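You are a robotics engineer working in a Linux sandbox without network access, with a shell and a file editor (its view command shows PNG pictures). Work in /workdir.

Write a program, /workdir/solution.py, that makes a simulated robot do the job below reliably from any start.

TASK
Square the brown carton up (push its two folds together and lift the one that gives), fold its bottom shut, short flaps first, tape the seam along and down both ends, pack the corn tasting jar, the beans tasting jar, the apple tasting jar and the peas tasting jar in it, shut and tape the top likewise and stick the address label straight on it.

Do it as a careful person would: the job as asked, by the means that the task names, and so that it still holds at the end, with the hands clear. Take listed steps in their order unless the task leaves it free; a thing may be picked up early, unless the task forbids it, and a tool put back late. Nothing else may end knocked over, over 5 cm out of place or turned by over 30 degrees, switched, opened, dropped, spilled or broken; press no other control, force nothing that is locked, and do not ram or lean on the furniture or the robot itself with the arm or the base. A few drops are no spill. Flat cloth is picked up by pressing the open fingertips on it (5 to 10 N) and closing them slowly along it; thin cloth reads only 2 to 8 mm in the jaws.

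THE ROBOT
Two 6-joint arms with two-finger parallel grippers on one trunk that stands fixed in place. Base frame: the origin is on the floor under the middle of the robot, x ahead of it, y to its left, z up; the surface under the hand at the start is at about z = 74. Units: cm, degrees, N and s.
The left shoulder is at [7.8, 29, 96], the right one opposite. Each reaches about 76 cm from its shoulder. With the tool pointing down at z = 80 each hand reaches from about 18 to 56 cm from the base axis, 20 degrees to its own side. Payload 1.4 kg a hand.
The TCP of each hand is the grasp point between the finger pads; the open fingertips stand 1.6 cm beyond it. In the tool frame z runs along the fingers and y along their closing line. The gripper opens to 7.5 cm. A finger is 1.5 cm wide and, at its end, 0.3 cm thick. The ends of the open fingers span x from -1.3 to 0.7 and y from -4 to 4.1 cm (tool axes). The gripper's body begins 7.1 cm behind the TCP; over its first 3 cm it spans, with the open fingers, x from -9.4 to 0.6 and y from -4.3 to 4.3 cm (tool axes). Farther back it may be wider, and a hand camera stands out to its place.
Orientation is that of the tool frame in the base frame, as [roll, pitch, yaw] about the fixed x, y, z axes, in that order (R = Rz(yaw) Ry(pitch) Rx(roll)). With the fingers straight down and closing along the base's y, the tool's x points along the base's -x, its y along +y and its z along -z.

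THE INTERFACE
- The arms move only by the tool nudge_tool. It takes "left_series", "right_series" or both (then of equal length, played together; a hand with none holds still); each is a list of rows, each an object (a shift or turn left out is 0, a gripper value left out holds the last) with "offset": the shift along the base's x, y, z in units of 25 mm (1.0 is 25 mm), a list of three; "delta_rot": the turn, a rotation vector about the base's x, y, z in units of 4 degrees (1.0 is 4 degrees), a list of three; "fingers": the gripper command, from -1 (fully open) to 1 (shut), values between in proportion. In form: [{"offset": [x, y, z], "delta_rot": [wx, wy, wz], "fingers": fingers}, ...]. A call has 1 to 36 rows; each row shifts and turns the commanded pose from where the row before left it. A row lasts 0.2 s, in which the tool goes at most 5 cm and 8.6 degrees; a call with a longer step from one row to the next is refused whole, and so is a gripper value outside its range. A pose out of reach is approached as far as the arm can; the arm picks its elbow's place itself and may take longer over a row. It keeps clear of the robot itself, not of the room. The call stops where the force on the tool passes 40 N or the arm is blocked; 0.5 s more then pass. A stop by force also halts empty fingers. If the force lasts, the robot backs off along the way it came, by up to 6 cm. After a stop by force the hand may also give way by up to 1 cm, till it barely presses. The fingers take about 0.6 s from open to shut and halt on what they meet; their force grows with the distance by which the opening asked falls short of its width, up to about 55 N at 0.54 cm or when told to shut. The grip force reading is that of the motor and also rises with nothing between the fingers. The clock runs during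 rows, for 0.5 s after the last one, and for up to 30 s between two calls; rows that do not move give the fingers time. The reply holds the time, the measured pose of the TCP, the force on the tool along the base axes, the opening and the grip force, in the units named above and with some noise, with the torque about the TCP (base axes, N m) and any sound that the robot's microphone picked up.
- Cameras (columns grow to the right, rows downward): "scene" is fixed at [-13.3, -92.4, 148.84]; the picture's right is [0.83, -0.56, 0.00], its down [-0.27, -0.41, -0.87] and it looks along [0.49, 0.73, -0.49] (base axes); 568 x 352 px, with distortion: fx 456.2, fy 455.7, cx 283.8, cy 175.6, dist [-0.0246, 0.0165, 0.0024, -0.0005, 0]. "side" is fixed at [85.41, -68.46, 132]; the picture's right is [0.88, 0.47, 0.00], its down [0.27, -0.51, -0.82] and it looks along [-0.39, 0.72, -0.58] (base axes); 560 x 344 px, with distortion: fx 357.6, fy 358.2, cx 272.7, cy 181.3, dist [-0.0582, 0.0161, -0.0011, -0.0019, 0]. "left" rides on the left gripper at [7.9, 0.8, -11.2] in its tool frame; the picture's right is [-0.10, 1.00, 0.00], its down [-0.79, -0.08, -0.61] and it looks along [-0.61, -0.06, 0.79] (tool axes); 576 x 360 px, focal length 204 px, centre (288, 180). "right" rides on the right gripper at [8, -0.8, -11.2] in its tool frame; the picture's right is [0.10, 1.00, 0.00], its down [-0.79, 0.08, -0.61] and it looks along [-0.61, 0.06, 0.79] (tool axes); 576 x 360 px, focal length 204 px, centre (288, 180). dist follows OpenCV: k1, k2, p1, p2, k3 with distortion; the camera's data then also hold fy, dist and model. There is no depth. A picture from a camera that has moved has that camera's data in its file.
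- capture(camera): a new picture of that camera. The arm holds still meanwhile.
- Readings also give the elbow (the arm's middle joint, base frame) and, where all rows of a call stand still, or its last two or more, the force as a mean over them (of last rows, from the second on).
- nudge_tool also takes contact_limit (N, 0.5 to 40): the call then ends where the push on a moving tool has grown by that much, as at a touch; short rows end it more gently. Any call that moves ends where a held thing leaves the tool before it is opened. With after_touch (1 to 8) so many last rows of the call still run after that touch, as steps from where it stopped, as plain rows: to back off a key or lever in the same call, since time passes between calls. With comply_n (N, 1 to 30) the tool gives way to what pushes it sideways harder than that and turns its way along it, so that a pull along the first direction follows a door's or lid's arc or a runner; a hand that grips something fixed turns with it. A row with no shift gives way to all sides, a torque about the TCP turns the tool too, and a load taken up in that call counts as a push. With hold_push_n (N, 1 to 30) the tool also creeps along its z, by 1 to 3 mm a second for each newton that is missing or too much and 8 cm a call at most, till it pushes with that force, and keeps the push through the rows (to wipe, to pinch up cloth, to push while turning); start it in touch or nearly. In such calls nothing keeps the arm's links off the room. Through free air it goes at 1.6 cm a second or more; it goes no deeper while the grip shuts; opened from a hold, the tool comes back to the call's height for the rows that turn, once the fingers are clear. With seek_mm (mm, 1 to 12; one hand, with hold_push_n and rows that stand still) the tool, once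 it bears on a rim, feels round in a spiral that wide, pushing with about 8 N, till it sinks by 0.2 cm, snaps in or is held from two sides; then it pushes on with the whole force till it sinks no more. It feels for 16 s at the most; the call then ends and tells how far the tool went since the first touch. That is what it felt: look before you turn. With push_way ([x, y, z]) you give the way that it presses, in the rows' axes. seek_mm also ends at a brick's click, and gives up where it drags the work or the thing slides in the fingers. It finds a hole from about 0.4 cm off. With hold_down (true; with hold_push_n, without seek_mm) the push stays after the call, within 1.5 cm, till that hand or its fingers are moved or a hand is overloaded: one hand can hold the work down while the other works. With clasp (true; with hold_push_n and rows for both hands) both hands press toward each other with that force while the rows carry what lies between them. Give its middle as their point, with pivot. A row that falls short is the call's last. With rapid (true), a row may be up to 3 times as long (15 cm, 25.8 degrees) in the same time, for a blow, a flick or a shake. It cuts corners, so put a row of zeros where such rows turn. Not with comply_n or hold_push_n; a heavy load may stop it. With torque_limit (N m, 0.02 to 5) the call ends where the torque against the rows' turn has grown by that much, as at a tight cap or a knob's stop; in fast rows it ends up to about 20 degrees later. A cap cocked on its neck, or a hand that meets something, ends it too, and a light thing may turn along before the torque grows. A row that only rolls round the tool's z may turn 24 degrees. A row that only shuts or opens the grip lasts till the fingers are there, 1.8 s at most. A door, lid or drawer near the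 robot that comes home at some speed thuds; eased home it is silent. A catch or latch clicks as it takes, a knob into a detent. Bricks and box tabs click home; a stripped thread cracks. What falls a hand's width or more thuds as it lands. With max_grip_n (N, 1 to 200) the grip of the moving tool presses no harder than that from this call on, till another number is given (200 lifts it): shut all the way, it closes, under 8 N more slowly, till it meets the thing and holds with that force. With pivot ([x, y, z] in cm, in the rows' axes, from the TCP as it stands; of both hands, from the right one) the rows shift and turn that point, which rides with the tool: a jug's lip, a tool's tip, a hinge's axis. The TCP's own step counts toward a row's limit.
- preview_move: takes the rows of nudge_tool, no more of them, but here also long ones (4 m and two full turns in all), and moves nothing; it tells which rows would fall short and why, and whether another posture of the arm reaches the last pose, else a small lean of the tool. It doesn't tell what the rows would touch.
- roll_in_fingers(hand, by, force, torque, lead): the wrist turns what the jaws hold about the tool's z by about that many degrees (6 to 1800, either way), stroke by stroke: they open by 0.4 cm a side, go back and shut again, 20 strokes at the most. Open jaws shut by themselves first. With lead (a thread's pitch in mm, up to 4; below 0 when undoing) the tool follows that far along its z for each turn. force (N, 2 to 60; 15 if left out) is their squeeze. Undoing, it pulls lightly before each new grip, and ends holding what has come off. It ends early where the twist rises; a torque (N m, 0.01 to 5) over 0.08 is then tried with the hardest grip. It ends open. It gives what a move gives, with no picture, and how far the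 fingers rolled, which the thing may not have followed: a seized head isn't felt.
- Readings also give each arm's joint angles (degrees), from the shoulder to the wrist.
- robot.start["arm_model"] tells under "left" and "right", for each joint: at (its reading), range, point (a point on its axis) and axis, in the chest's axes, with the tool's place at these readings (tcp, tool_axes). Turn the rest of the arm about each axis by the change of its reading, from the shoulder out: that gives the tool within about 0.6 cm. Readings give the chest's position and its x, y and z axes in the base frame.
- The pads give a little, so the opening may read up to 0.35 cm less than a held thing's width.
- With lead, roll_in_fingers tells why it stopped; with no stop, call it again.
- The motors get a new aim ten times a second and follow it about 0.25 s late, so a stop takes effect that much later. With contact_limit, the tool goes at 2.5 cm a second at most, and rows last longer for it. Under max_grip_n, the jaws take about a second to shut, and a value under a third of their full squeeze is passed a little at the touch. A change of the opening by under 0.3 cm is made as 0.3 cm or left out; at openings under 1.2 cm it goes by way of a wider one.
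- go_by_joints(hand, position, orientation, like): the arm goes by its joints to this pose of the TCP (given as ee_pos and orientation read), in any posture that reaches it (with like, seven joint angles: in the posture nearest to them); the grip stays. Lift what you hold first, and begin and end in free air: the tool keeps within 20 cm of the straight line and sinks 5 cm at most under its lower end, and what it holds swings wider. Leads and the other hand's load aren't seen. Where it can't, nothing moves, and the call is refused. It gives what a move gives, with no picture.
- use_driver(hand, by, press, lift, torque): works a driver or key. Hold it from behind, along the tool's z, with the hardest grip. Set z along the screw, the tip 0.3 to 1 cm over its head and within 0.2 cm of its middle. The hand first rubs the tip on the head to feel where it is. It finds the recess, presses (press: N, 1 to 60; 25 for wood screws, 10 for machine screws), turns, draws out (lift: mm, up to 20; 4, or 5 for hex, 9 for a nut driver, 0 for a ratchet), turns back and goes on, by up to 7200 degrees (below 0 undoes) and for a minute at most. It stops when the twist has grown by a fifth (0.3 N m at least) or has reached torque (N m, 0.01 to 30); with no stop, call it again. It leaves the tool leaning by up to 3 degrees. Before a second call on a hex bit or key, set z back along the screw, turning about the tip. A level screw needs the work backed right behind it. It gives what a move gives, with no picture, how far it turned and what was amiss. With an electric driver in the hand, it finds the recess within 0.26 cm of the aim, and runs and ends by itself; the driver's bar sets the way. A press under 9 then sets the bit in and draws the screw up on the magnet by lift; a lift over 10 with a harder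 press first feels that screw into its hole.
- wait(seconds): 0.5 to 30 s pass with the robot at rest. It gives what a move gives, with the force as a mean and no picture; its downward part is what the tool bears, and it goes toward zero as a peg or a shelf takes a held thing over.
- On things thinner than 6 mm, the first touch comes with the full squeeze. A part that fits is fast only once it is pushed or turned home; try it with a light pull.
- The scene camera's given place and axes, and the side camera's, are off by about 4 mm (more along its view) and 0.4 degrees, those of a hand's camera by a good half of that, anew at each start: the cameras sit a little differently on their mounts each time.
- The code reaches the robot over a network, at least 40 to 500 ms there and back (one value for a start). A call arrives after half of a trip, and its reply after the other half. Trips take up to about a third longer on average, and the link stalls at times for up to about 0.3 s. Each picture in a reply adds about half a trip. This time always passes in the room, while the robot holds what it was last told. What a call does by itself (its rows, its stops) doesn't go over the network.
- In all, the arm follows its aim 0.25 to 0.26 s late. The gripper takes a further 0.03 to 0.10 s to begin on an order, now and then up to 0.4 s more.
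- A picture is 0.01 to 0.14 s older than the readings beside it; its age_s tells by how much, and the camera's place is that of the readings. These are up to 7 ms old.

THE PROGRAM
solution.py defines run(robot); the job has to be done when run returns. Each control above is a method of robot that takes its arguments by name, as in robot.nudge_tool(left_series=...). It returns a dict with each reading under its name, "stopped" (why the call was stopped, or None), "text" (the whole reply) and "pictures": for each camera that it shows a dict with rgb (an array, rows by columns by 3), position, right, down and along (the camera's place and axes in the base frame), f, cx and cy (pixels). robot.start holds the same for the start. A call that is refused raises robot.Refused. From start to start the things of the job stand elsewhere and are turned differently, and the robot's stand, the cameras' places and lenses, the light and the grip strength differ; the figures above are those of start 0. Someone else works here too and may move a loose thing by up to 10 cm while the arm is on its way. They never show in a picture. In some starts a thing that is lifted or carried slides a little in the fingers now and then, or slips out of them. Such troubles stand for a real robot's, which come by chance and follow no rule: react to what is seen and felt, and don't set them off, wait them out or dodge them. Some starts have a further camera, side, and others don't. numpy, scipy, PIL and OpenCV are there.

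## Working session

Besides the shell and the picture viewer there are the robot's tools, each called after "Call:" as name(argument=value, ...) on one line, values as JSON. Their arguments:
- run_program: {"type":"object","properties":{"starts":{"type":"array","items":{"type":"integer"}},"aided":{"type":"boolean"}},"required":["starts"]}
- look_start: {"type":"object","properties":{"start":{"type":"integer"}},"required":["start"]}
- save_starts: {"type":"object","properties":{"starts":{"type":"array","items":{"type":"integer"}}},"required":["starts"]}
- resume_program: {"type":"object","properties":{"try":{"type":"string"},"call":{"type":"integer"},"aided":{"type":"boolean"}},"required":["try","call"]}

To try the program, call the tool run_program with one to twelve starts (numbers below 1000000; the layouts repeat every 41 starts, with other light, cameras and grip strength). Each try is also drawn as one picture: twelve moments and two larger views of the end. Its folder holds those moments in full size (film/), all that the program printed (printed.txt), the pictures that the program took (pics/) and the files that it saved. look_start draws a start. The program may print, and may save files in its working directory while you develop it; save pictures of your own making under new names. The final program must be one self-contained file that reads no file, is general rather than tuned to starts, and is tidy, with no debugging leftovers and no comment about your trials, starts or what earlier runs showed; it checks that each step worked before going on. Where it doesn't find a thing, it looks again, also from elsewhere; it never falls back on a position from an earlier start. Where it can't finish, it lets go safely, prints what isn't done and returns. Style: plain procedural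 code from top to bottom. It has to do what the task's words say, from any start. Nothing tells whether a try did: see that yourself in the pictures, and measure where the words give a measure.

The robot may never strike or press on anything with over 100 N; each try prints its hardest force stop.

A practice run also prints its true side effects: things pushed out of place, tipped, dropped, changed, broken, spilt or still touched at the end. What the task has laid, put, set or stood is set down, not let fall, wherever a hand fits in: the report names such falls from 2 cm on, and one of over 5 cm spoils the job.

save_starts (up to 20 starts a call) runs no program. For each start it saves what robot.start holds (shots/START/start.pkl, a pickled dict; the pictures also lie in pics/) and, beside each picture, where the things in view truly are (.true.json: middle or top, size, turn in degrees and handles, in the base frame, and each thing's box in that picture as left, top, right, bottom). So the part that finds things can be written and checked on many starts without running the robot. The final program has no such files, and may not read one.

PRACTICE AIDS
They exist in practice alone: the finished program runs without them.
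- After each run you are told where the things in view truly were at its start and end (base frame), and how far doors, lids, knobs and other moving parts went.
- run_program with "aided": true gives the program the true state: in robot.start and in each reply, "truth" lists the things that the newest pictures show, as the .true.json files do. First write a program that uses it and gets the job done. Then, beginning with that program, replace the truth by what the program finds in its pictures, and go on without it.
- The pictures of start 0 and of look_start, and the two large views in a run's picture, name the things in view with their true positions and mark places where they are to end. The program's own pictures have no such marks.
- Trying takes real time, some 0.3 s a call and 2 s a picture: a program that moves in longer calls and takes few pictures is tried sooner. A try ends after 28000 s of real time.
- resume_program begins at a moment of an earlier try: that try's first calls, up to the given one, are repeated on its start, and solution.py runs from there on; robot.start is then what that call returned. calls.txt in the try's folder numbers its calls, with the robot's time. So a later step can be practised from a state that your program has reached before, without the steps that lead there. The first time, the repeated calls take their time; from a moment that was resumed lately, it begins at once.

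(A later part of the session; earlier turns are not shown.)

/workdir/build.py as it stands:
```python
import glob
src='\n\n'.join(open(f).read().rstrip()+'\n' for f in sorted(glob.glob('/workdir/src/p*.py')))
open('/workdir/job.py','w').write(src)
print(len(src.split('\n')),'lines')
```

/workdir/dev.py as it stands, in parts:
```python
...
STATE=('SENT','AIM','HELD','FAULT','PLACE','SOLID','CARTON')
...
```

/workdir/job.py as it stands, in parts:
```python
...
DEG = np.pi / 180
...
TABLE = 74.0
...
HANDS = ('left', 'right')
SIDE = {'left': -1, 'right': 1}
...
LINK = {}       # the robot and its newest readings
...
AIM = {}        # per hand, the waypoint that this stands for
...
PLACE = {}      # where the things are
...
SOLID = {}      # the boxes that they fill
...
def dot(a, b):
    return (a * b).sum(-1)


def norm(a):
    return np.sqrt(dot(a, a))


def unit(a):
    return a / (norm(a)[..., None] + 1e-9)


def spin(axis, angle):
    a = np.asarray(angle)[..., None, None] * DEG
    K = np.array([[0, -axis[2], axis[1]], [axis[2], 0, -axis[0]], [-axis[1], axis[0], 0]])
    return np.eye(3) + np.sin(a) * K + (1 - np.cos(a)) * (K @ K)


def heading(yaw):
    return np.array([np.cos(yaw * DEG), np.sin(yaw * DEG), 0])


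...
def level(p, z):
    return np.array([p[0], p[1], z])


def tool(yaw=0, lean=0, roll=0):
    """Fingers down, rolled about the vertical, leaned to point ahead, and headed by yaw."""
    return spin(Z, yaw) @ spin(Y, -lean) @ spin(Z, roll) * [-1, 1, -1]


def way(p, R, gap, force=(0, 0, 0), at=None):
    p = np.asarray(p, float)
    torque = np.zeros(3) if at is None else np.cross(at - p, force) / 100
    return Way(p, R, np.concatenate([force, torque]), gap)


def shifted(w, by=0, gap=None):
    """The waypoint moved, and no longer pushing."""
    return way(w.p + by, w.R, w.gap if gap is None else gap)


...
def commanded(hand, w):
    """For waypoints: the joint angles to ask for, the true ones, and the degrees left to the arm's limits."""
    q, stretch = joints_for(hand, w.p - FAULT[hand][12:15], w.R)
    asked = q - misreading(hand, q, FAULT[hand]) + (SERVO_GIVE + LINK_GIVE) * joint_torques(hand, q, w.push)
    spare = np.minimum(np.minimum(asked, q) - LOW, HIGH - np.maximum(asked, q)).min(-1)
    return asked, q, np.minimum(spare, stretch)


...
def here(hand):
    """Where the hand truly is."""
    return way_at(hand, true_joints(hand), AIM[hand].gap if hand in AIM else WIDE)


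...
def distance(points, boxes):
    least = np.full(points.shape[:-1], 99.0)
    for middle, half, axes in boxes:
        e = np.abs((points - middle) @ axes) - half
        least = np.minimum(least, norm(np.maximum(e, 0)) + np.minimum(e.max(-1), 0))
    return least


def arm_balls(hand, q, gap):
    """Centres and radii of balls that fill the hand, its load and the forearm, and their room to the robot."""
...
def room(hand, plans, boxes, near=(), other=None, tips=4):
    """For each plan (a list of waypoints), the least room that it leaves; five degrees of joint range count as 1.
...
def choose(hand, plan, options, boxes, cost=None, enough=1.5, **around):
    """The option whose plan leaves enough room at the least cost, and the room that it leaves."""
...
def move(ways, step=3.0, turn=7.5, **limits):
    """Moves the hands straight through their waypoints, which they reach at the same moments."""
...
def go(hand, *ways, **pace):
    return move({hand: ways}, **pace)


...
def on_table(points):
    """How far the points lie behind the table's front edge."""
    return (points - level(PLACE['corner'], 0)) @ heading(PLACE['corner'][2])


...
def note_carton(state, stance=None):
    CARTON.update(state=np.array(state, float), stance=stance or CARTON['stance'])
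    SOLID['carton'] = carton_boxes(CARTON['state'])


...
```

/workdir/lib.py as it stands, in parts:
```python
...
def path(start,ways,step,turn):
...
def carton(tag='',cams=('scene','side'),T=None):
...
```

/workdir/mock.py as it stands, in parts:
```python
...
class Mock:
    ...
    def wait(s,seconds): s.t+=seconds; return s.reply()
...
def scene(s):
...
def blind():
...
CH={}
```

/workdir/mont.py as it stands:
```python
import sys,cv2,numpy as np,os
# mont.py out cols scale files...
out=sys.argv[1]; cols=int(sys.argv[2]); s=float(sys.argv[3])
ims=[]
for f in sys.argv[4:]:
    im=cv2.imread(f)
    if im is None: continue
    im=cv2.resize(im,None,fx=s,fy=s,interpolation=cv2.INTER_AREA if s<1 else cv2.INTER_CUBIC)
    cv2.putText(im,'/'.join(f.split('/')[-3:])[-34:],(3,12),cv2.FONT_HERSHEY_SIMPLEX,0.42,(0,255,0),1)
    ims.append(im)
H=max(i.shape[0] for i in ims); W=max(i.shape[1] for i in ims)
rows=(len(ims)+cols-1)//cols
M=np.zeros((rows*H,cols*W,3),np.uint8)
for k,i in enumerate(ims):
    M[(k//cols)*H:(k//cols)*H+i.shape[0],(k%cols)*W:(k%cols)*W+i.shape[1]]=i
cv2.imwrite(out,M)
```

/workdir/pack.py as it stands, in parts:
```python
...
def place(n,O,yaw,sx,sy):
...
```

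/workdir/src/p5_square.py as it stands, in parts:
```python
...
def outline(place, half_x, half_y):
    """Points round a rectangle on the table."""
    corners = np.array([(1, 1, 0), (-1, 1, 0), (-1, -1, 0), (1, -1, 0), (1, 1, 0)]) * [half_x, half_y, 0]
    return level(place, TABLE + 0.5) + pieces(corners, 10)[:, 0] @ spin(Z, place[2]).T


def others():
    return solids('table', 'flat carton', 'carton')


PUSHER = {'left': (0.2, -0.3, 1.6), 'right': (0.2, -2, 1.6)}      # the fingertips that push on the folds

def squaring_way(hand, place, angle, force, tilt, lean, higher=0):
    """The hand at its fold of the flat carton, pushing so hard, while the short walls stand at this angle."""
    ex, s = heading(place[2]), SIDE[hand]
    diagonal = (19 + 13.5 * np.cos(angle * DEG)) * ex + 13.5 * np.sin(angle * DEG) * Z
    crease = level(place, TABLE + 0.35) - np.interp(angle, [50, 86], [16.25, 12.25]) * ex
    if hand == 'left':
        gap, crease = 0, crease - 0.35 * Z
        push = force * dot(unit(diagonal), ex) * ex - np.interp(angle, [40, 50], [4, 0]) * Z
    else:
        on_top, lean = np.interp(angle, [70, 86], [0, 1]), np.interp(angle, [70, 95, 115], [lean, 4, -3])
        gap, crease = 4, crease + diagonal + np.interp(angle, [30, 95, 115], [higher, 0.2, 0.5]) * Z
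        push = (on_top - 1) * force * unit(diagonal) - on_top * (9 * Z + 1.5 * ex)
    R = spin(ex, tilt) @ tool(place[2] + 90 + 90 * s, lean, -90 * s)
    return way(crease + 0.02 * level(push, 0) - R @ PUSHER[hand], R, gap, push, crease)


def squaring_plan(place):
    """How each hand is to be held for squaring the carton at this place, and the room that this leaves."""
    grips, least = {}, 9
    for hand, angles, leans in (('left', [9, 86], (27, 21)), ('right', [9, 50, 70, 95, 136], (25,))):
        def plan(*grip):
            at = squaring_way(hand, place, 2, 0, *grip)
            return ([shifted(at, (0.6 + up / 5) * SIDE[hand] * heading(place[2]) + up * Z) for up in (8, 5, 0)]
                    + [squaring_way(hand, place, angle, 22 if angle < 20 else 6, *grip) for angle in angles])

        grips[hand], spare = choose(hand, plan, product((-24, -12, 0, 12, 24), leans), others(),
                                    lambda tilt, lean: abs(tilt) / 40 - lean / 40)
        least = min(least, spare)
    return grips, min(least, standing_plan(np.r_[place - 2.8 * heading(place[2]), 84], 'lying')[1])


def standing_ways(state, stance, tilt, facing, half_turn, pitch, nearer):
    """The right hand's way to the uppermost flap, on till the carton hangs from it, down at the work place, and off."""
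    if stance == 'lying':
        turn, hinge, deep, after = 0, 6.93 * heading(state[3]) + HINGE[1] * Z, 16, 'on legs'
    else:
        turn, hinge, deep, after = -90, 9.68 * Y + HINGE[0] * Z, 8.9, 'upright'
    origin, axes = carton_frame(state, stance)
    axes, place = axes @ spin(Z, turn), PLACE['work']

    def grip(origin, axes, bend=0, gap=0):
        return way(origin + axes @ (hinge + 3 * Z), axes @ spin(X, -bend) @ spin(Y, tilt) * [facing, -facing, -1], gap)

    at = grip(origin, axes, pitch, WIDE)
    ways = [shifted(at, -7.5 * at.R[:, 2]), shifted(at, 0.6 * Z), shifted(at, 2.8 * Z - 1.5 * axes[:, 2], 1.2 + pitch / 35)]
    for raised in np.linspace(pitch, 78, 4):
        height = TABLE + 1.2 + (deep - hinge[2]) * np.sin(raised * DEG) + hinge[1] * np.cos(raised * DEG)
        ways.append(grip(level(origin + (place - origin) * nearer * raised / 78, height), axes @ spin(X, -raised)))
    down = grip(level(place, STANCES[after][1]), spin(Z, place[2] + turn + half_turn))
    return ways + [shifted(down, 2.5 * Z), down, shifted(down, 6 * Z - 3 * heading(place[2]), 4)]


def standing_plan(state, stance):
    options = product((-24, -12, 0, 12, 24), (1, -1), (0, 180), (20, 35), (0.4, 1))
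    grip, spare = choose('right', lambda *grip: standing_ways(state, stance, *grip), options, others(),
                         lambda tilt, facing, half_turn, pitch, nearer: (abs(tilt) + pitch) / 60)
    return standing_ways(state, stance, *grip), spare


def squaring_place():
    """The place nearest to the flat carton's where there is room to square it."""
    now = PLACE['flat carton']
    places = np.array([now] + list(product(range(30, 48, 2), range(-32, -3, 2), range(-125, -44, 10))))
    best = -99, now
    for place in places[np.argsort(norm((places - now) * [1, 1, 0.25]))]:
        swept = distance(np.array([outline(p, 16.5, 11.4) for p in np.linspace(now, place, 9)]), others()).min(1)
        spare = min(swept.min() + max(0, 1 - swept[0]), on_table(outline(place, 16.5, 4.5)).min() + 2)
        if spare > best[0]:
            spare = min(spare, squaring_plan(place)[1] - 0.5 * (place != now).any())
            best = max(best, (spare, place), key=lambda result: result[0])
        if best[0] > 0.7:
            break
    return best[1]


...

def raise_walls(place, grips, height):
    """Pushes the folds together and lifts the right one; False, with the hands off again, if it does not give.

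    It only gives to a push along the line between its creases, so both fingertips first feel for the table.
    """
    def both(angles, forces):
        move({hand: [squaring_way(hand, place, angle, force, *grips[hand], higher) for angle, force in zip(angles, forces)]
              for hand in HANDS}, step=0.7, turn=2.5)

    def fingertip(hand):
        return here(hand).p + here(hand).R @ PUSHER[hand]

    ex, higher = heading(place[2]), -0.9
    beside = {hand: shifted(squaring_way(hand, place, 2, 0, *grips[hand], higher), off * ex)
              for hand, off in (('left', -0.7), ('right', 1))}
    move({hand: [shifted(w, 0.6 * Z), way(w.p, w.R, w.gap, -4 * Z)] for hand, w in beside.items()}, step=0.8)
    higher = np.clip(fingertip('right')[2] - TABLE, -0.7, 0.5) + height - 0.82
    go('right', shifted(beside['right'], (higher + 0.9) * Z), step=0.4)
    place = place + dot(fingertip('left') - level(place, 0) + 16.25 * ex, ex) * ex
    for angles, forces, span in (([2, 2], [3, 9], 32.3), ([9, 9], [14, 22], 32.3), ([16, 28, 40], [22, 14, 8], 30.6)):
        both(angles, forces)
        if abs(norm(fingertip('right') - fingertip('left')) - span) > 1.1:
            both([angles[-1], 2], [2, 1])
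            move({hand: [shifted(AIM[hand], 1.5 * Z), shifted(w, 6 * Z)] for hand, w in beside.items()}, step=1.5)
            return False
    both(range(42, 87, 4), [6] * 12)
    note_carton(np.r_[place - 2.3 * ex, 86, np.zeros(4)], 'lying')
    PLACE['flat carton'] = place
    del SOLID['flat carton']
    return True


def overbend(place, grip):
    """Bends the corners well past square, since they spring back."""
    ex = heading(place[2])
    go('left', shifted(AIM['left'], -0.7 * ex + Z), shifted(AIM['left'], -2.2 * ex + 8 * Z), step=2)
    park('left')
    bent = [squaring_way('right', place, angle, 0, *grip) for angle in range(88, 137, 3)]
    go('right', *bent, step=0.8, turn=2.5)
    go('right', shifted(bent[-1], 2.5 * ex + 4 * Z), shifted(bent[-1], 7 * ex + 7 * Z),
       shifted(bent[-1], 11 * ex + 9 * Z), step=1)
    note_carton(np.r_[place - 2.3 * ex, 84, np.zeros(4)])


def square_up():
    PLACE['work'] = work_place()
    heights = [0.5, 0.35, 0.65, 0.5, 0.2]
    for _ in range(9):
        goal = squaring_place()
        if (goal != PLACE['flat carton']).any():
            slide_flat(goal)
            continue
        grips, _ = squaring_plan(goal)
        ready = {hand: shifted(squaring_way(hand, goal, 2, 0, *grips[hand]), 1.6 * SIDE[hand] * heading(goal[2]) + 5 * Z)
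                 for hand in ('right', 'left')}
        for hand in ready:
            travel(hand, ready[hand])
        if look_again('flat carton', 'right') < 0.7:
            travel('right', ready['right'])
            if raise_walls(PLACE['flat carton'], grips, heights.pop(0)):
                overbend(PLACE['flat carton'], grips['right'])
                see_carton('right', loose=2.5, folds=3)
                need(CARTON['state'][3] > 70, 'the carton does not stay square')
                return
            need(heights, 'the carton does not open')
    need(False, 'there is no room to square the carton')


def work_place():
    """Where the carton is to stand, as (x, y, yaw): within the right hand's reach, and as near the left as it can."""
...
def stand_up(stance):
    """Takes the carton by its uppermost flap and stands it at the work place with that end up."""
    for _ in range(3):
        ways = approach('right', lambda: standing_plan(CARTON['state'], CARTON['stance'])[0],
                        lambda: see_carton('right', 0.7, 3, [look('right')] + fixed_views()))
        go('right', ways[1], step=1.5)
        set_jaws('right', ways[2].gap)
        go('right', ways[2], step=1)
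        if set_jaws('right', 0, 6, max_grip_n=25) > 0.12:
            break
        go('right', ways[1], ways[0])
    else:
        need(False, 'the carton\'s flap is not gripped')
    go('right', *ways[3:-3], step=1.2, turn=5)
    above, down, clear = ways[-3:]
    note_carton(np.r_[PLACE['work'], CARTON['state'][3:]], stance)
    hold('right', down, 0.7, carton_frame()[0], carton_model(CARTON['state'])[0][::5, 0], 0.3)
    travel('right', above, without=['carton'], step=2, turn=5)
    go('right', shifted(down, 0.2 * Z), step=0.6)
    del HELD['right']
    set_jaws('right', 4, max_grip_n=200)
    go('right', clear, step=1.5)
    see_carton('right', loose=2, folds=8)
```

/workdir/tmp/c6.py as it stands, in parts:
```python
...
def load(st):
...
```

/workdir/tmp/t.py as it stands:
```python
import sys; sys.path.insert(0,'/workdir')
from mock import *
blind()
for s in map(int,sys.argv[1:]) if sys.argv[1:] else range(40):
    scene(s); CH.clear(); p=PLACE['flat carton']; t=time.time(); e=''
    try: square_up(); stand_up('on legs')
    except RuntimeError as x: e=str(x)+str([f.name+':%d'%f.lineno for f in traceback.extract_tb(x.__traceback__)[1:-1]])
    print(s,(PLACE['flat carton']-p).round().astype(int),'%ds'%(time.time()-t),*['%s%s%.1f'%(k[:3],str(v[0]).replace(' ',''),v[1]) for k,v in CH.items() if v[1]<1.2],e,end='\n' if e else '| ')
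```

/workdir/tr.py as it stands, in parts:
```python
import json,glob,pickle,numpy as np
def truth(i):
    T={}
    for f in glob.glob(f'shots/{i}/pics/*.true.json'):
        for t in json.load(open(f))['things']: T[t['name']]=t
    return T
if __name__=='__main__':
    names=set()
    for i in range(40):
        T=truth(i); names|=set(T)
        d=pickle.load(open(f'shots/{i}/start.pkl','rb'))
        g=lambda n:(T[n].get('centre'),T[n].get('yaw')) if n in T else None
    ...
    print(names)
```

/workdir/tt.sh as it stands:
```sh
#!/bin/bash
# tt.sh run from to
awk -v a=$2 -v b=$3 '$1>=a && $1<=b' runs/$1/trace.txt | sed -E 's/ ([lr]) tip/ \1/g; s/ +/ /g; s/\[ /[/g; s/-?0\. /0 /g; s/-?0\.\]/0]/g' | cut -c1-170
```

View /workdir/tmp/a.png

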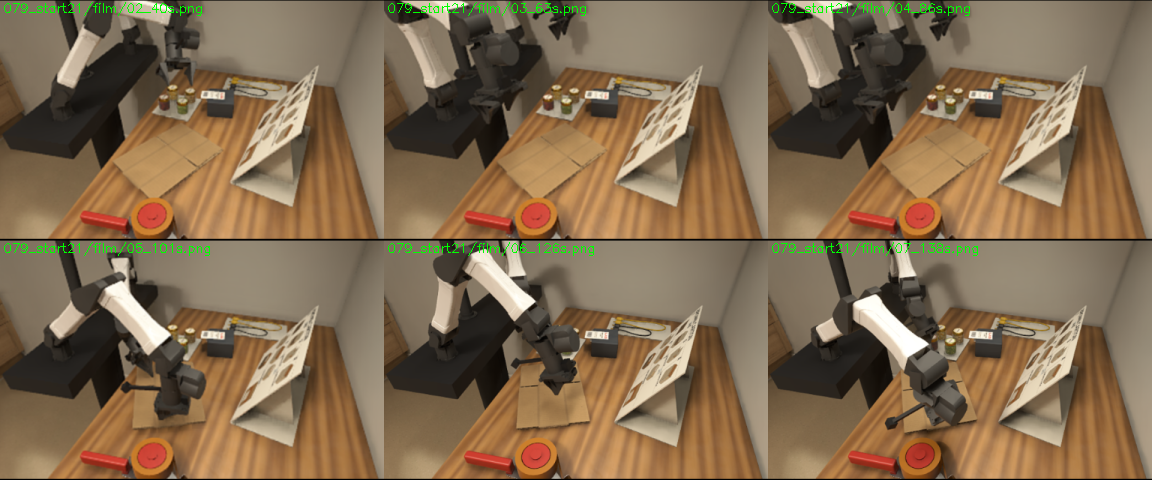

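```bash
cd /workdir && python3 - <<'E'
import re
s=open('src/p5_square.py').read()
a=s.index("def squaring_way"); b=s.index("def standing_ways")
s=s[:a]+'''def squaring_way(hand, place, angle, force, tilt, lean, higher=0):
    """The hand at its fold of the flat carton, pushing so hard, while the short walls stand at this angle.

    Once the walls are nearly upright, the right hand's other finger presses on the top, and that holds the carton.
    """
    ex, s = heading(place[2]), SIDE[hand]
    diagonal = (19 + 13.5 * np.cos(angle * DEG)) * ex + 13.5 * np.sin(angle * DEG) * Z
    crease = level(place, TABLE + 0.35) - np.interp(angle, [50, 86], [16.25, 12.25]) * ex
    lean = np.interp(angle, [65, 90], [lean, {'left': 35, 'right': 10}[hand]])
    if hand == 'left':
        gap, crease = 0, crease - 0.35 * Z
        push, at = force * dot(unit(diagonal), ex) * ex - np.interp(angle, [40, 50], [4, 0]) * Z, crease
    else:
        on_top, press = np.interp(angle, [76, 90], [0, 1]), np.interp(angle, [95, 105, 120, 135], [15, 10, 6, 4])
        gap, crease = 4, crease + diagonal + np.interp(angle, [30, 70, 90], [higher, 0, -0.3]) * Z
        push, at = (on_top - 1) * force * unit(diagonal) - on_top * (press * Z + 2 * ex), crease - 4 * on_top * ex
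    R = spin(ex, tilt) @ tool(place[2] + 90 + 90 * s, lean, -90 * s)
    return way(crease + 0.02 * level(push, 0) - R @ PUSHER[hand], R, gap, push, at)


def squaring_plan(place):
    """How each hand is to be held for squaring the carton at this place, and the room that this leaves."""
    grips, least = {}, 9
    for hand, angles, leans in (('left', [9, 65, 91], (27, 21)), ('right', [9, 50, 70, 91, 133], (25,))):
        def plan(*grip):
            at = squaring_way(hand, place, 2, 0, *grip)
            return ([shifted(at, (0.6 + up / 5) * SIDE[hand] * heading(place[2]) + up * Z) for up in (8, 5, 0)]
                    + [squaring_way(hand, place, angle, 22 if angle < 20 else 6, *grip) for angle in angles])

        grips[hand], spare = choose(hand, plan, product((-24, -12, 0, 12, 24), leans), others(),
                                    lambda tilt, lean: abs(tilt) / 40 - lean / 40)
        least = min(least, spare)
    return grips, min(least, standing_plan(np.r_[place - 2.8 * heading(place[2]), 84], 'lying')[1])


'''+s[b:]
s=s.replace('''def squaring_place():
    """The place nearest to the flat carton's where there is room to square it."""''','''def squaring_place(gain):
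    """The nearest place with room to square the carton; it is worth moving only for this gain in room."""''')
s=s.replace('''        if spare > best[0]:
            spare = min(spare, squaring_plan(place)[1] - 0.5 * (place != now).any())
            best = max(best, (spare, place), key=lambda result: result[0])
        if best[0] > 0.7:''','''        if spare > best[0]:
            spare = min(spare + 0.3, squaring_plan(place)[1]) + gain * (place == now).all()
            best = max(best, (spare, place), key=lambda result: result[0])
        if best[0] > 1.2:''')
s=s.replace('''    for angles, forces, span in (([2, 2], [3, 9], 32.3), ([9, 9], [14, 22], 32.3), ([16, 28, 40], [22, 14, 8], 30.6)):
        both(angles, forces)
        if abs(norm(fingertip('right') - fingertip('left')) - span) > 1.1:
''','''    span = 32.5
    for angles, forces, shorter, leeway in (([2, 2], [3, 9], 0, 1.6), ([9, 9], [14, 22], -0.2, 1),
                                            ([16, 28, 40], [22, 14, 8], 1.9, 1)):
        both(angles, forces)
        expected, span = span - shorter, norm(fingertip('right') - fingertip('left'))
        if abs(span - expected) > leeway:
''')
s=s.replace('''    both(range(42, 87, 4), [6] * 12)
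    note_carton(np.r_[place - 2.3 * ex, 86, np.zeros(4)], 'lying')''','''    both(range(43, 92, 4), [6] * 13)
    note_carton(np.r_[place - 2.8 * ex, 91, np.zeros(4)], 'lying')''')
s=s.replace("for angle in range(88, 137, 3)]","for angle in range(94, 134, 3)]")
s=s.replace('''    for _ in range(9):
        goal = squaring_place()''','''    for gain in [0.5] + [1.2] * 8:
        goal = squaring_place(gain)''')
open('src/p5_square.py','w').write(s)
E
python3 build.py; cat > tmp/t3.py <<'E'
import sys; sys.path.insert(0,'/workdir')
from mock import *
S,L,n,t=pickle.load(open('runs/079_start21/state_found.pkl','rb')); scene(21); blind()
for k in STATE: getattr(job,k).clear(); getattr(job,k).update(S[k])
print({k:v.round(1) for k,v in PLACE.items()}); PLACE['work']=work_place()
for p in ([40.5,-26.9,-59.2],[42.5,-29.1,-65.3],[42.6,-28.6,-71.1]):
    CH.clear(); print(squaring_plan(np.array(p)),CH,on_table(outline(np.array(p),16.5,4.5)).min())
print(squaring_place(.5))
E
python3 tmp/t3.py; python3 tmp/t.py 9 19 21 34 37 38 0 36; grep -A3 '^129' runs/079_start21/calls.txt | cut -c1-200;  python3 mont.py tmp/a.png 2 0.9 $(ls runs/079_start21/film/* | sed -n '11,12p')
```

```text
1262 lines
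{'flat carton': array([  44.1,  -30.9, -123.2]), 'label': array([54.7,  1.9,  4.1]), 'gun': array([ 43.6, -58.4,  -0.3]), 'board': array([39.1,  0.8, 80.8]), 'corn': array([35.7,  5.9, -0. ]), 'beans': array([34.2, -3. ,  0. ]), 'apple': array([44.2,  4.6,  0. ]), 'peas': array([42.7, -4.3,  0. ]), 'corner': array([31. , 42.1, -5.5])}
({'left': (24, 21), 'right': (24, 25)}, np.float64(0.9134941353938331)) {'squaring_plan:1078l': ((24, 21), np.float64(0.9134941353938331)), 'squaring_plan:1078r': ((24, 25), np.float64(1.942965707550087)), 'standing_plan:1107r': ((-12, -1, 0, 35, 0.4), np.float64(1.0561889916122253))} 2.671986977604108
({'left': (24, 21), 'right': (24, 25)}, np.float64(1.190711635472286)) {'squaring_plan:1078l': ((24, 21), np.float64(1.5202740507882297)), 'squaring_plan:1078r': ((24, 25), np.float64(1.8398862192840666)), 'standing_plan:1107r': ((-12, -1, 0, 35, 0.4), np.float64(1.190711635472286))} 6.078967709277963
({'left': (24, 21), 'right': (24, 25)}, np.float64(0.32783135692274423)) {'squaring_plan:1078l': ((24, 21), np.float64(0.32783135692274423)), 'squaring_plan:1078r': ((24, 25), np.float64(1.7206092115208607)), 'standing_plan:1107r': ((-12, -1, 0, 35, 0.4), np.float64(0.44570824088576727))} 7.406671875938366
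[ 42. -30. -65.]
9 [0 1 0] 0s | 19 [ 3  2 34] 14s sta(-12,-1,0,35,0.4)1.2 | 21 [-8 -1 18] 13s squ(12,21)1.0 sta(0,1,180,35,0.4)0.7 | 34 [ -5   2 -48] 6s squ(24,25)0.7 | 37 [-9 -1  1] 9s squ(12,21)0.8 | 38 [  0   1 -14] 1s | 0 [0 1 0] 0s | 36 [-11   2 -60] 3s squ(24,25)1.1 | 129 236.8 s nudge_tool
130 236.9 s capture
131 237.1 s capture
```

View /workdir/tmp/a.png

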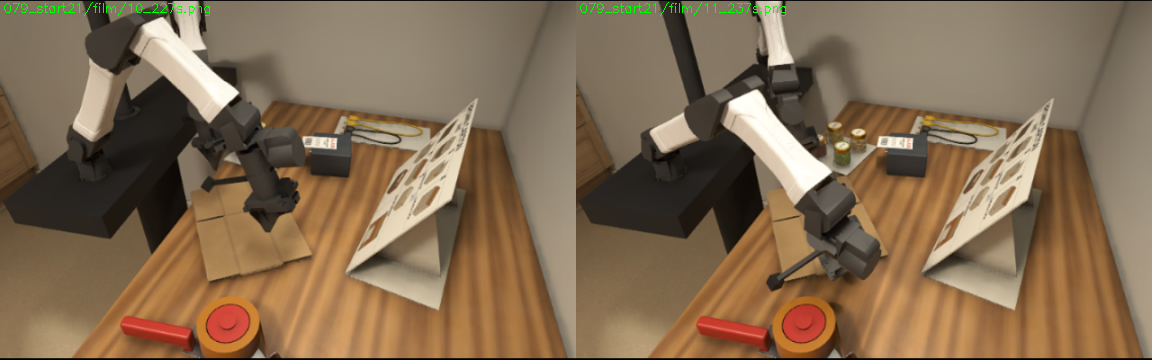

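Call:
run_program(starts=[9,21], aided=true)

```text
start 9: the program ran to its end; ended at 139 s after 86 calls; force stops 0; side effects: none; picture: runs/080_start9/film.png
truly, at the start (base frame, cm): corn tasting jar middle [33.4, 30.4, 77.9], turned -100.0 degrees; brown carton inside top [35.9, -7.3, 81.1], turned -117.0 degrees; beans tasting jar middle [31.9, 21.5, 77.9], turned -100.0 degrees; apple tasting jar middle [41.9, 28.9, 77.9], turned -100.0 degrees; peas tasting jar middle [40.4, 20.1, 77.9], turned -100.0 degrees; address label middle [51.4, 14.8, 81.5], turned -93.0 degrees; brown carton left bottom flap middle [33.9, -3.1, 74.8], turned to 0.0 degrees (shut 90.0, open 0.0); brown carton front bottom flap middle [32.3, -5.4, 74.2], turned to 0.0 degrees (shut 90.0, open 0.0); brown carton left wall middle [40.7, -6.6, 74.8], turned to 2.0 degrees (shut 90.0, open 0.0); brown carton back bottom flap middle [26.1, -17.4, 75.0], turned to 0.0 degrees (shut 90.0, open 0.0); brown carton right bottom flap middle [25.2, -20.1, 74.4], turned to -0.0 degrees (shut 90.0, open 0.0); brown carton back wall middle [33.3, -21.1, 75.0], turned to 178.0 degrees (shut 90.0, open 0.0); tasting jar board middle [36.9, 25.2, 74.4], turned -100.0 degrees; brown carton left top flap middle [47.4, -10.1, 74.8], turned to 0.0 degrees (shut 90.0, open 0.0); brown carton front top flap middle [46.5, -12.7, 74.2], turned to 0.0 degrees (shut 90.0, open 0.0); brown carton right wall middle [32.0, -23.6, 74.4], turned to 2.0 degrees (shut 90.0, open 0.0)
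truly, at the end (base frame, cm): brown carton middle [43.9, -2.8, 85.4], turned -176.0 degrees; corn tasting jar middle [33.4, 30.4, 77.9], turned -100.0 degrees; brown carton inside top [44.4, -9.7, 89.4], turned -176.0 degrees; beans tasting jar middle [31.9, 21.5, 77.9], turned -100.0 degrees; apple tasting jar middle [41.9, 28.9, 77.9], turned -100.0 degrees; peas tasting jar middle [40.4, 20.1, 77.9], turned -100.0 degrees; address label middle [51.4, 14.8, 81.5], turned -93.0 degrees; brown carton right bottom flap middle [32.4, -10.1, 93.0], turned to -0.0 degrees (shut 90.0, open 0.0); brown carton back bottom flap middle [40.2, -16.4, 93.4], turned to -4.7 degrees (shut 90.0, open 0.0); brown carton front bottom flap middle [43.9, -2.8, 93.4], turned to 0.1 degrees (shut 90.0, open 0.0); brown carton right wall middle [32.4, -10.2, 85.4], turned to 69.6 degrees (shut 90.0, open 0.0); brown carton back wall middle [40.2, -16.1, 85.4], turned to 110.4 degrees (shut 90.0, open 0.0); brown carton left bottom flap middle [51.7, -8.8, 93.0], turned to 0.0 degrees (shut 90.0, open 0.0); brown carton right top flap middle [32.4, -10.1, 77.8], turned to 0.2 degrees (shut 90.0, open 0.0); brown carton left wall middle [51.7, -8.8, 85.4], turned to 69.6 degrees (shut 90.0, open 0.0); brown carton back top flap middle [40.2, -16.1, 77.4], turned to 0.0 degrees (shut 90.0, open 0.0)
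truly, parts that move: brown carton left bottom flap turns from 90 (shut) to 0 (open) degrees: 0 at the start, 0 to 0 on the way, 0 at the end; brown carton front bottom flap turns from 90 (shut) to 0 (open) degrees: 0 at the start, 0 to 0.1 on the way, 0.1 at the end; brown carton left wall turns from 90 (shut) to 0 (open) degrees: 2 at the start, 2 to 135 on the way, 69.6 at the end; brown carton back bottom flap turns from 90 (shut) to 0 (open) degrees: 0 at the start, -20.4 to 0 on the way, -4.7 at the end; brown carton right bottom flap turns from 90 (shut) to 0 (open) degrees: -0 at the start, -0 to -0 on the way, -0 at the end; brown carton back wall turns from 90 (shut) to 0 (open) degrees: 178 at the start, 45 to 178 on the way, 110.4 at the end; brown carton left top flap turns from 90 (shut) to 0 (open) degrees: 0 at the start, 0 to 0 on the way, -0 at the end; brown carton front top flap turns from 90 (shut) to 0 (open) degrees: 0 at the start, 0 to 0 on the way, 0 at the end
== found n46 t73
see 0.47 n66 t109 est 39.2 -9.8 y-117 s76 0 0 0 0 | true d-0.0 -0.1 0.0 r0 0 0 s77 0 0 0 0
== squared n67 t111
see 0.49 n71 t114 est 39.2 -9.8 y-117 s76 -1 -1 0 -4 | true d-0.0 -0.1 0.0 r0 0 0 s77 0 0 0 0
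see 0.48 n85 t136 est 41.9 -9.5 y3 s70 2 0 0 -5 | true d0.1 0.1 0.1 r0 0 1 s69 0 0 0 -5
== stood n86 t138

start 21: the program ran to its end; ended at 187 s after 114 calls; force stops 1, the hardest at 44 N; side effects: gift right is still touched; gift left is still touched; picture: runs/080_start21/film.png
truly, at the start (base frame, cm): corn tasting jar middle [35.7, 5.9, 77.9], turned -99.0 degrees; brown carton inside top [44.8, -22.8, 81.1], turned -123.0 degrees; beans tasting jar middle [34.4, -3.0, 77.9], turned -99.0 degrees; apple tasting jar middle [44.2, 4.6, 77.9], turned -99.0 degrees; peas tasting jar middle [42.9, -4.3, 77.9], turned -99.0 degrees; address label middle [54.8, 2.1, 81.5], turned -86.0 degrees; brown carton left bottom flap middle [43.3, -18.5, 74.8], turned to 0.0 degrees (shut 90.0, open 0.0); brown carton front bottom flap middle [41.4, -20.6, 74.2], turned to 0.0 degrees (shut 90.0, open 0.0); tasting jar board middle [39.3, 0.8, 74.4], turned -99.0 degrees; brown carton back bottom flap middle [34.1, -31.9, 75.0], turned to 0.0 degrees (shut 90.0, open 0.0); brown carton left wall middle [49.7, -22.7, 74.8], turned to 2.0 degrees (shut 90.0, open 0.0); brown carton right bottom flap middle [32.9, -34.5, 74.4], turned to -0.0 degrees (shut 90.0, open 0.0); brown carton back wall middle [40.8, -36.3, 75.0], turned to 178.0 degrees (shut 90.0, open 0.0); brown carton right wall middle [39.3, -38.6, 74.4], turned to 2.0 degrees (shut 90.0, open 0.0); brown carton left top flap middle [56.0, -26.8, 74.8], turned to 0.0 degrees (shut 90.0, open 0.0); brown carton front top flap middle [54.9, -29.3, 74.2], turned to 0.0 degrees (shut 90.0, open 0.0)
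truly, at the end (base frame, cm): brown carton middle [38.8, -22.8, 74.5], turned -67.0 degrees; corn tasting jar middle [35.7, 6.1, 77.9], turned -98.0 degrees; beans tasting jar middle [34.4, -2.8, 77.9], turned -98.0 degrees; apple tasting jar middle [44.2, 4.8, 77.9], turned -98.0 degrees; peas tasting jar middle [42.9, -4.1, 77.9], turned -98.0 degrees; address label middle [54.8, 2.1, 81.5], turned -86.0 degrees; brown carton left wall middle [35.7, -16.2, 80.9], turned to 67.6 degrees (shut 90.0, open 0.0); brown carton right wall middle [43.3, -34.0, 81.1], turned to 67.6 degrees (shut 90.0, open 0.0); brown carton back wall middle [40.3, -27.5, 87.5], turned to 112.4 degrees (shut 90.0, open 0.0); brown carton left top flap middle [42.8, -13.3, 81.2], turned to 0.3 degrees (shut 90.0, open 0.0); brown carton left bottom flap middle [28.7, -19.2, 80.7], turned to -0.0 degrees (shut 90.0, open 0.0); brown carton right bottom flap middle [36.3, -37.0, 80.8], turned to 0.0 degrees (shut 90.0, open 0.0); brown carton right top flap middle [50.3, -31.0, 81.3], turned to 0.0 degrees (shut 90.0, open 0.0); brown carton back bottom flap middle [32.9, -30.6, 87.2], turned to 0.0 degrees (shut 90.0, open 0.0); brown carton back top flap middle [47.7, -24.3, 87.7], turned to 0.0 degrees (shut 90.0, open 0.0); brown carton front top flap middle [46.1, -19.6, 74.8], turned to 0.0 degrees (shut 90.0, open 0.0)
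truly, parts that move: brown carton left bottom flap turns from 90 (shut) to 0 (open) degrees: 0 at the start, 0 to 0.4 on the way, -0 at the end; brown carton front bottom flap turns from 90 (shut) to 0 (open) degrees: 0 at the start, 0 to 0.5 on the way, 0.3 at the end; brown carton back bottom flap turns from 90 (shut) to 0 (open) degrees: 0 at the start, 0 to 0 on the way, 0 at the end; brown carton left wall turns from 90 (shut) to 0 (open) degrees: 2 at the start, 2 to 67.6 on the way, 67.6 at the end; brown carton right bottom flap turns from 90 (shut) to 0 (open) degrees: -0 at the start, -0 to -0 on the way, 0 at the end; brown carton back wall turns from 90 (shut) to 0 (open) degrees: 178 at the start, 112.4 to 178 on the way, 112.4 at the end; brown carton right wall turns from 90 (shut) to 0 (open) degrees: 2 at the start, 2 to 67.6 on the way, 67.6 at the end; brown carton left top flap turns from 90 (shut) to 0 (open) degrees: 0 at the start, 0 to 0.6 on the way, 0.3 at the end
== found n46 t70
  STOP 112 stopped in row 15 (left hand): the force on the tool passed its limit at 44 N (t
  NOTE 112 stops so far: 1, the hardest at 44 N
FAILED squared n112 RuntimeError('a move was cut short') [('raise_walls', 1187), ('both', 1165), ('move', 343), ('need', 288)]
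```

```bash
cd /workdir && ./tt.sh 080_start21 46 135 | grep -v -e travel -e slide | sed -E 's/ T\[[^]]*\]//g; s/ w[0-9.]+//g' | tail -28; cat > tmp/t3.py <<'E'
import sys; sys.path.insert(0,'/workdir')
from mock import *
S,L,n,t=pickle.load(open('runs/079_start21/state_found.pkl','rb')); scene(21); blind()
for k in STATE: getattr(job,k).clear(); getattr(job,k).update(S[k])
for p,a in (([40.5,-26.9,-59.2],2),([41,-28,-67],9),([41,-28,-67],67)):
    w=squaring_way('left',np.array(p),a,6,24,21); _,q,sp=commanded('left',w); c,r,own=arm_balls('left',q,0); print(q,sp,own,(distance(c,others())-r).min())
E
python3 tmp/t3.py
```

```text
70 raise_walls l[36.4 -11.3 73.9] d[-0.9 0.8 0 ] F[-9 20 6] r[46.5 -41.5 76.5] d[0.1 -0.8 -0.9] F[5 -18 0]
71 raise_walls l[36.8 -11.7 74.2] d[-0.4 0.2 0.2] F[-4 8 9] r[45.1 -38.2 83.5] d[-0.5 -0.1 -0.5] F[3 -6 0]
72 raise_walls l[37.2 -11.7 74.3] d[0.1 0 0.4] F[-1 3 9] r[46.5 -41.2 75.9] d[-0.1 0 0 ] F[-2 1 1]
73 raise_walls l[37.2 -12. 80 ] d[0 -0.1 0 ] F[0 0 -1] r[47.1 -43.1 80.8] d[-0.1 -0.1 0 ] F[-3 3 1]
78 settle flat carton 3 [43.3 -26. -67.9] 0.27
78 settle flat carton 3 [43.3 -26. -68. ] 0.28
78 settle flat carton 3 [43.8 -31.8 -8.5] 0.17
78 settle flat carton 3 [48.7 -29.6 80.8] 0.16
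82 settle flat carton 3 [42.3 -27.2 -73.5] 0.32
82 settle flat carton 3 [43.8 -26.7 -70.9] 0.31
82 settle flat carton 3 [42.1 -27.3 -74.2] 0.30
82 settle flat carton 3 [47.3 -30.8 195.5] 0.19
89 settle flat carton 3 [43.7 -26.5 -71.9] 0.31
89 settle flat carton 3 [43.7 -26.5 -71.7] 0.30
89 settle flat carton 3 [43.8 -26.5 -71.9] 0.24
89 settle flat carton 3 [38.5 -25.7 -98.8] 0.17
93 settle flat carton 3 [42.9 -27. -71.4] 0.33
93 settle flat carton 3 [43.9 -26.6 -72.2] 0.30
93 settle flat carton 3 [47.2 -29.9 -98.7] 0.15
93 settle flat carton 3 [41.9 -27.3 -76. ] 0.27
100 settle flat carton 3 [42. -30.1 -67.5] 0.37
105 settle flat carton 3 [41.8 -29.4 -67.2] 0.37
107 raise_walls l[35.2 -13.3 74.3] d[-0.1 0.1 0.4] F[-3 3 10] r[47.7 -43.8 75.4] d[0.1 -0.1 0.7] F[-2 -1 12]
108 raise_walls r[47.7 -43.7 75.7] d[0.1 0 0 ] F[-1 1 0]
109 raise_walls l[34.7 -13.2 74.2] d[-0.5 0.2 0.2] F[-6 10 7] r[47. -41.9 75.5] d[0.1 0 -0.2] F[3 -9 0]
110 raise_walls l[34.3 -12.9 74. ] d[-1. 0.8 0.1] F[-10 22 3] r[47. -41.8 76.8] d[0.4 -0.3 -0.6] F[9 -19 4]
111 raise_walls l[34.9 -13.2 74.3] d[-0.4 0.2 0.3] F[-4 7 9] r[45.6 -39. 83.5] d[0 0 -0.4] F[3 -6 2]
112 raise_walls l[35. -13.3 74.3] d[0 0 0] F[-1 1 5] r[43.4 -34.6 87.7] d[0 0 0] F[0 -1 0]
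[ 60.02  49.65  90.95  16.92 112.63  81.76] 33.18394803281521 3.459239161601449 1.5354886479671401
[ 56.28  51.1   88.65  13.89 107.84  70.55] 44.388397301745556 5.776981168777539 1.1562539294548682
[ 56.56  53.98  83.36  15.26 107.6   70.48] 44.28573571617349 6.456362668009312 2.0207498180614927
```

```bash
cd /workdir && python3 - <<'E'
s=open('src/p5_square.py').read()
a=s.index("def raise_walls"); b=s.index("def overbend")
s=s[:a]+'''def raise_walls(place, grips, height):
    """Pushes the folds together and lifts the right one; False, with the hands off again, if it does not give.

    It only gives to a push along the line between its creases, so both fingertips first feel for the table.
    """
    def both(angles, forces):
        move({hand: [squaring_way(hand, place, *push, *grips[hand], higher[hand]) for push in zip(angles, forces)]
              for hand in HANDS}, step=0.7, turn=2.5)
        return norm(fingertip('right') - fingertip('left'))

    def fingertip(hand):
        return here(hand).p + here(hand).R @ PUSHER[hand]

    ex = heading(place[2])
    beside = {hand: shifted(squaring_way(hand, place, 2, 0, *grips[hand], -0.9), off * ex)
              for hand, off in (('left', -0.7), ('right', 1))}
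    move({hand: [shifted(w, Z)] for hand, w in beside.items()}, step=1.5)
    move({hand: [way(w.p, w.R, w.gap, -4 * Z)] for hand, w in beside.items()}, step=0.3)
    higher = {hand: np.clip(fingertip(hand)[2] - TABLE, -0.7, 0.5) + more
              for hand, more in (('left', 0.4), ('right', height - 0.82))}
    go('right', shifted(beside['right'], (higher['right'] + 0.9) * Z), step=0.4)
    place = place + dot(fingertip('left') - level(place, 0) + 16.25 * ex, ex) * ex
    span = both([2, 2], [3, 9])
    if (abs(span - 32.5) > 1.6 or abs(both([9, 9], [14, 22]) - span) > 1.6
            or abs(both([16, 28, 40], [22, 14, 8]) - span + 1.9) > 1.3):
        both([2], [1])
        move({hand: [shifted(AIM[hand], 1.5 * Z), shifted(w, 6 * Z)] for hand, w in beside.items()}, step=1.5)
        return False
    both(range(43, 92, 4), [6] * 13)
    note_carton(np.r_[place - 2.8 * ex, 91, np.zeros(4)], 'lying')
    PLACE['flat carton'] = place
    del SOLID['flat carton']
    return True


'''+s[b:]
s=s.replace("gap, crease = 0, crease - 0.35 * Z","gap, crease = 0, crease + (np.interp(angle, [40, 50], [0, higher]) - 0.35) * Z")
s=s.replace("swept = distance(np.array([outline(p, 16.5, 11.4) for","swept = distance(np.array([outline(p, 17.2, 11.4) for")
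s=s.replace("    go('right', *bent, step=0.8, turn=2.5)\n","    go('right', *bent, step=0.8, turn=2.5)\n    LINK['robot'].wait(seconds=20)\n")
open('src/p5_square.py','w').write(s)
E
python3 build.py; python3 tmp/t.py 9 21; ./tt.sh 080_start9 57 84 | grep -v travel | sed -E 's/ T\[[^]]*\]//g'
```

```text
1263 lines
9 [0 1 0] 0s | 21 [-8 -1 18] 14s squ(12,21)1.0 sta(0,1,180,35,0.4)0.7 | 57 raise_walls l[44.3 0.6 73.9] d[-0.2 0.3 0 ] F[1 8 7] w0.0 r[31.7 -24.3 83.5] d[-0.1 -0.2 -0.2] F[-2 -7 2] w4.0
58 raise_walls l[43.4 -1.7 73.9] d[0.7 1.5 0.1] F[3 14 9] w0.0 r[33.9 -19.8 87.6] d[-0.8 -1.5 -0.3] F[-2 -8 20] w4.0
59 overbend l[43.6 -1.2 81.8] d[-0.1 0.1 -0.1] F[-1 1 -2] w0.0
61 overbend r[39.7 -9.3 84.5] d[0.7 0.9 0.2] F[0 1 4] w4.0
62 overbend r[33.9 -20 93.3] d[0 0 0] F[1 0 0] w4.0
73 stand_up r[33.1 -7.9 87.4] d[0.1 0.1 0 ] F[0 -1 1] w7.5
74 set_jaws r[33.1 -8.1 87.5] d[0.1 -0.1 0.1] F[0 1 0] w2.0
75 stand_up r[34.3 -8.6 89.5] d[0 0.1 -0.1] F[0 -1 1] w2.3
76 set_jaws r[34.7 -9. 90.4] d[0.3 -0.3 0.7] F[0 -1 1] w0.3
77 stand_up r[46. -13.5 96. ] d[1.6 -0.3 0.9] F[-2 -3 5] w0.3
79 stand_up r[40.8 -16.1 92.5] d[0 0.2 1. ] F[0 0 16] w0.3
80 set_jaws r[40.5 -16.2 91.5] d[-0.3 0.1 0 ] F[0 0 0] w4.0
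81 stand_up r[37.8 -16.5 97.2] d[0 0 -0.2] F[-1 0 0] w4.0
```

```bash
cd /workdir && python3 - <<'E'
s=open('src/p5_square.py').read()
s=s.replace("np.interp(angle, [65, 90], [lean,","np.interp(angle, [65, 94], [lean,")
s=s.replace('''        on_top, press = np.interp(angle, [76, 90], [0, 1]), np.interp(angle, [95, 105, 120, 135], [15, 10, 6, 4])
        gap, crease = 4, crease + diagonal + np.interp(angle, [30, 70, 90], [higher, 0, -0.3]) * Z
        push, at = (on_top - 1) * force * unit(diagonal) - on_top * (press * Z + 2 * ex), crease - 4 * on_top * ex
''','''        gap, crease = 4, crease + diagonal + np.interp(angle, [30, 70, 94], [higher, 0, -0.3]) * Z
        on_top = np.interp(angle, [84, 94], [0, 1])
        press = np.interp(angle, [98, 108, 120, 135], [15, 10, 6, 5]) * Z + np.interp(angle, [96, 110], [5, 2]) * ex
        push, at = (on_top - 1) * force * unit(diagonal) - on_top * press, crease - 4 * on_top * ex
''')
s=s.replace("both(range(43, 92, 4), [6] * 13)","both(range(43, 96, 4), [6] * 14)").replace("range(94, 134, 3)","range(97, 137, 3)").replace("[9, 65, 91]","[9, 65, 95]").replace("[9, 50, 70, 91, 133]","[9, 50, 70, 95, 136]")
s=s.replace("shifted(down, 0.2 * Z), step=0.6","shifted(down, 0.6 * Z), step=0.6")
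open('src/p5_square.py','w').write(s)
E
python3 build.py; python3 tmp/t.py 9
```

```text
1264 lines
9 [0 1 0] 0s | 
```

Call:
resume_program(try="080_start9", call=46, aided=true)

```text
start 9: the program ran to its end; ended at 160 s after 42 calls; force stops 0; side effects: none; picture: runs/081_start9/film.png
truly, at the start (base frame, cm): corn tasting jar middle [33.4, 30.4, 77.9], turned -100.0 degrees; brown carton inside top [35.9, -7.3, 81.1], turned -117.0 degrees; beans tasting jar middle [31.9, 21.5, 77.9], turned -100.0 degrees; apple tasting jar middle [41.9, 28.9, 77.9], turned -100.0 degrees; peas tasting jar middle [40.4, 20.1, 77.9], turned -100.0 degrees; address label middle [51.4, 14.8, 81.5], turned -93.0 degrees; brown carton left bottom flap middle [33.9, -3.1, 74.8], turned to 0.0 degrees (shut 90.0, open 0.0); brown carton front bottom flap middle [32.3, -5.4, 74.2], turned to 0.0 degrees (shut 90.0, open 0.0); brown carton left wall middle [40.7, -6.6, 74.8], turned to 2.0 degrees (shut 90.0, open 0.0); brown carton back bottom flap middle [26.1, -17.4, 75.0], turned to 0.0 degrees (shut 90.0, open 0.0); brown carton right bottom flap middle [25.2, -20.1, 74.4], turned to -0.0 degrees (shut 90.0, open 0.0); brown carton back wall middle [33.3, -21.1, 75.0], turned to 178.0 degrees (shut 90.0, open 0.0); tasting jar board middle [36.9, 25.2, 74.4], turned -100.0 degrees; brown carton left top flap middle [47.4, -10.1, 74.8], turned to 0.0 degrees (shut 90.0, open 0.0); brown carton front top flap middle [46.5, -12.7, 74.2], turned to 0.0 degrees (shut 90.0, open 0.0); brown carton right wall middle [32.0, -23.6, 74.4], turned to 2.0 degrees (shut 90.0, open 0.0)
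truly, at the end (base frame, cm): brown carton middle [40.9, -2.4, 85.4], turned -175.0 degrees; corn tasting jar middle [33.4, 30.4, 77.9], turned -100.0 degrees; brown carton inside top [41.5, -9.3, 89.4], turned -175.0 degrees; beans tasting jar middle [31.9, 21.5, 77.9], turned -100.0 degrees; apple tasting jar middle [41.9, 28.9, 77.9], turned -100.0 degrees; peas tasting jar middle [40.4, 20.1, 77.9], turned -100.0 degrees; address label middle [51.4, 14.8, 81.5], turned -93.0 degrees; brown carton right bottom flap middle [31.8, -10.1, 93.0], turned to 0.0 degrees (shut 90.0, open 0.0); brown carton back bottom flap middle [42.1, -16.6, 93.4], turned to -5.7 degrees (shut 90.0, open 0.0); brown carton front bottom flap middle [40.9, -2.4, 93.4], turned to 0.1 degrees (shut 90.0, open 0.0); brown carton right wall middle [31.8, -10.2, 85.4], turned to 89.7 degrees (shut 90.0, open 0.0); brown carton back wall middle [42.0, -16.3, 85.4], turned to 90.3 degrees (shut 90.0, open 0.0); brown carton left bottom flap middle [51.1, -8.6, 93.0], turned to -0.0 degrees (shut 90.0, open 0.0); brown carton right top flap middle [31.8, -10.1, 77.8], turned to 0.0 degrees (shut 90.0, open 0.0); brown carton left wall middle [51.1, -8.6, 85.4], turned to 89.7 degrees (shut 90.0, open 0.0); brown carton back top flap middle [42.0, -16.3, 77.4], turned to 0.0 degrees (shut 90.0, open 0.0)
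truly, parts that move: brown carton left bottom flap turns from 90 (shut) to 0 (open) degrees: 0 at the start, 0 to 0 on the way, -0 at the end; brown carton front bottom flap turns from 90 (shut) to 0 (open) degrees: 0 at the start, 0 to 0.1 on the way, 0.1 at the end; brown carton left wall turns from 90 (shut) to 0 (open) degrees: 2 at the start, 2 to 135 on the way, 89.7 at the end; brown carton back bottom flap turns from 90 (shut) to 0 (open) degrees: 0 at the start, -21.7 to 0 on the way, -5.7 at the end; brown carton right bottom flap turns from 90 (shut) to 0 (open) degrees: -0 at the start, -0 to -0 on the way, 0 at the end; brown carton back wall turns from 90 (shut) to 0 (open) degrees: 178 at the start, 45 to 178 on the way, 90.3 at the end; brown carton left top flap turns from 90 (shut) to 0 (open) degrees: 0 at the start, 0 to 4 on the way, 1.3 at the end; brown carton front top flap turns from 90 (shut) to 0 (open) degrees: 0 at the start, 0 to 0 on the way, 0 at the end
see 0.47 n68 t130 est 38.9 -10.8 y-117 s91 -1 -1 0 0 | true d0.0 -0.0 0.0 r0 0 0 s92 0 0 0 0
== squared n69 t132
see 0.50 n73 t135 est 38.9 -10.8 y-117 s91 -1 -1 -1 -5 | true d0.0 -0.0 0.0 r0 0 0 s92 0 0 0 0
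see 0.47 n87 t158 est 41.4 -9.5 y4 s90 1 0 1 -5 | true d0.1 0.1 0.1 r0 0 1 s89 0 0 0 -6
== stood n88 t160
```

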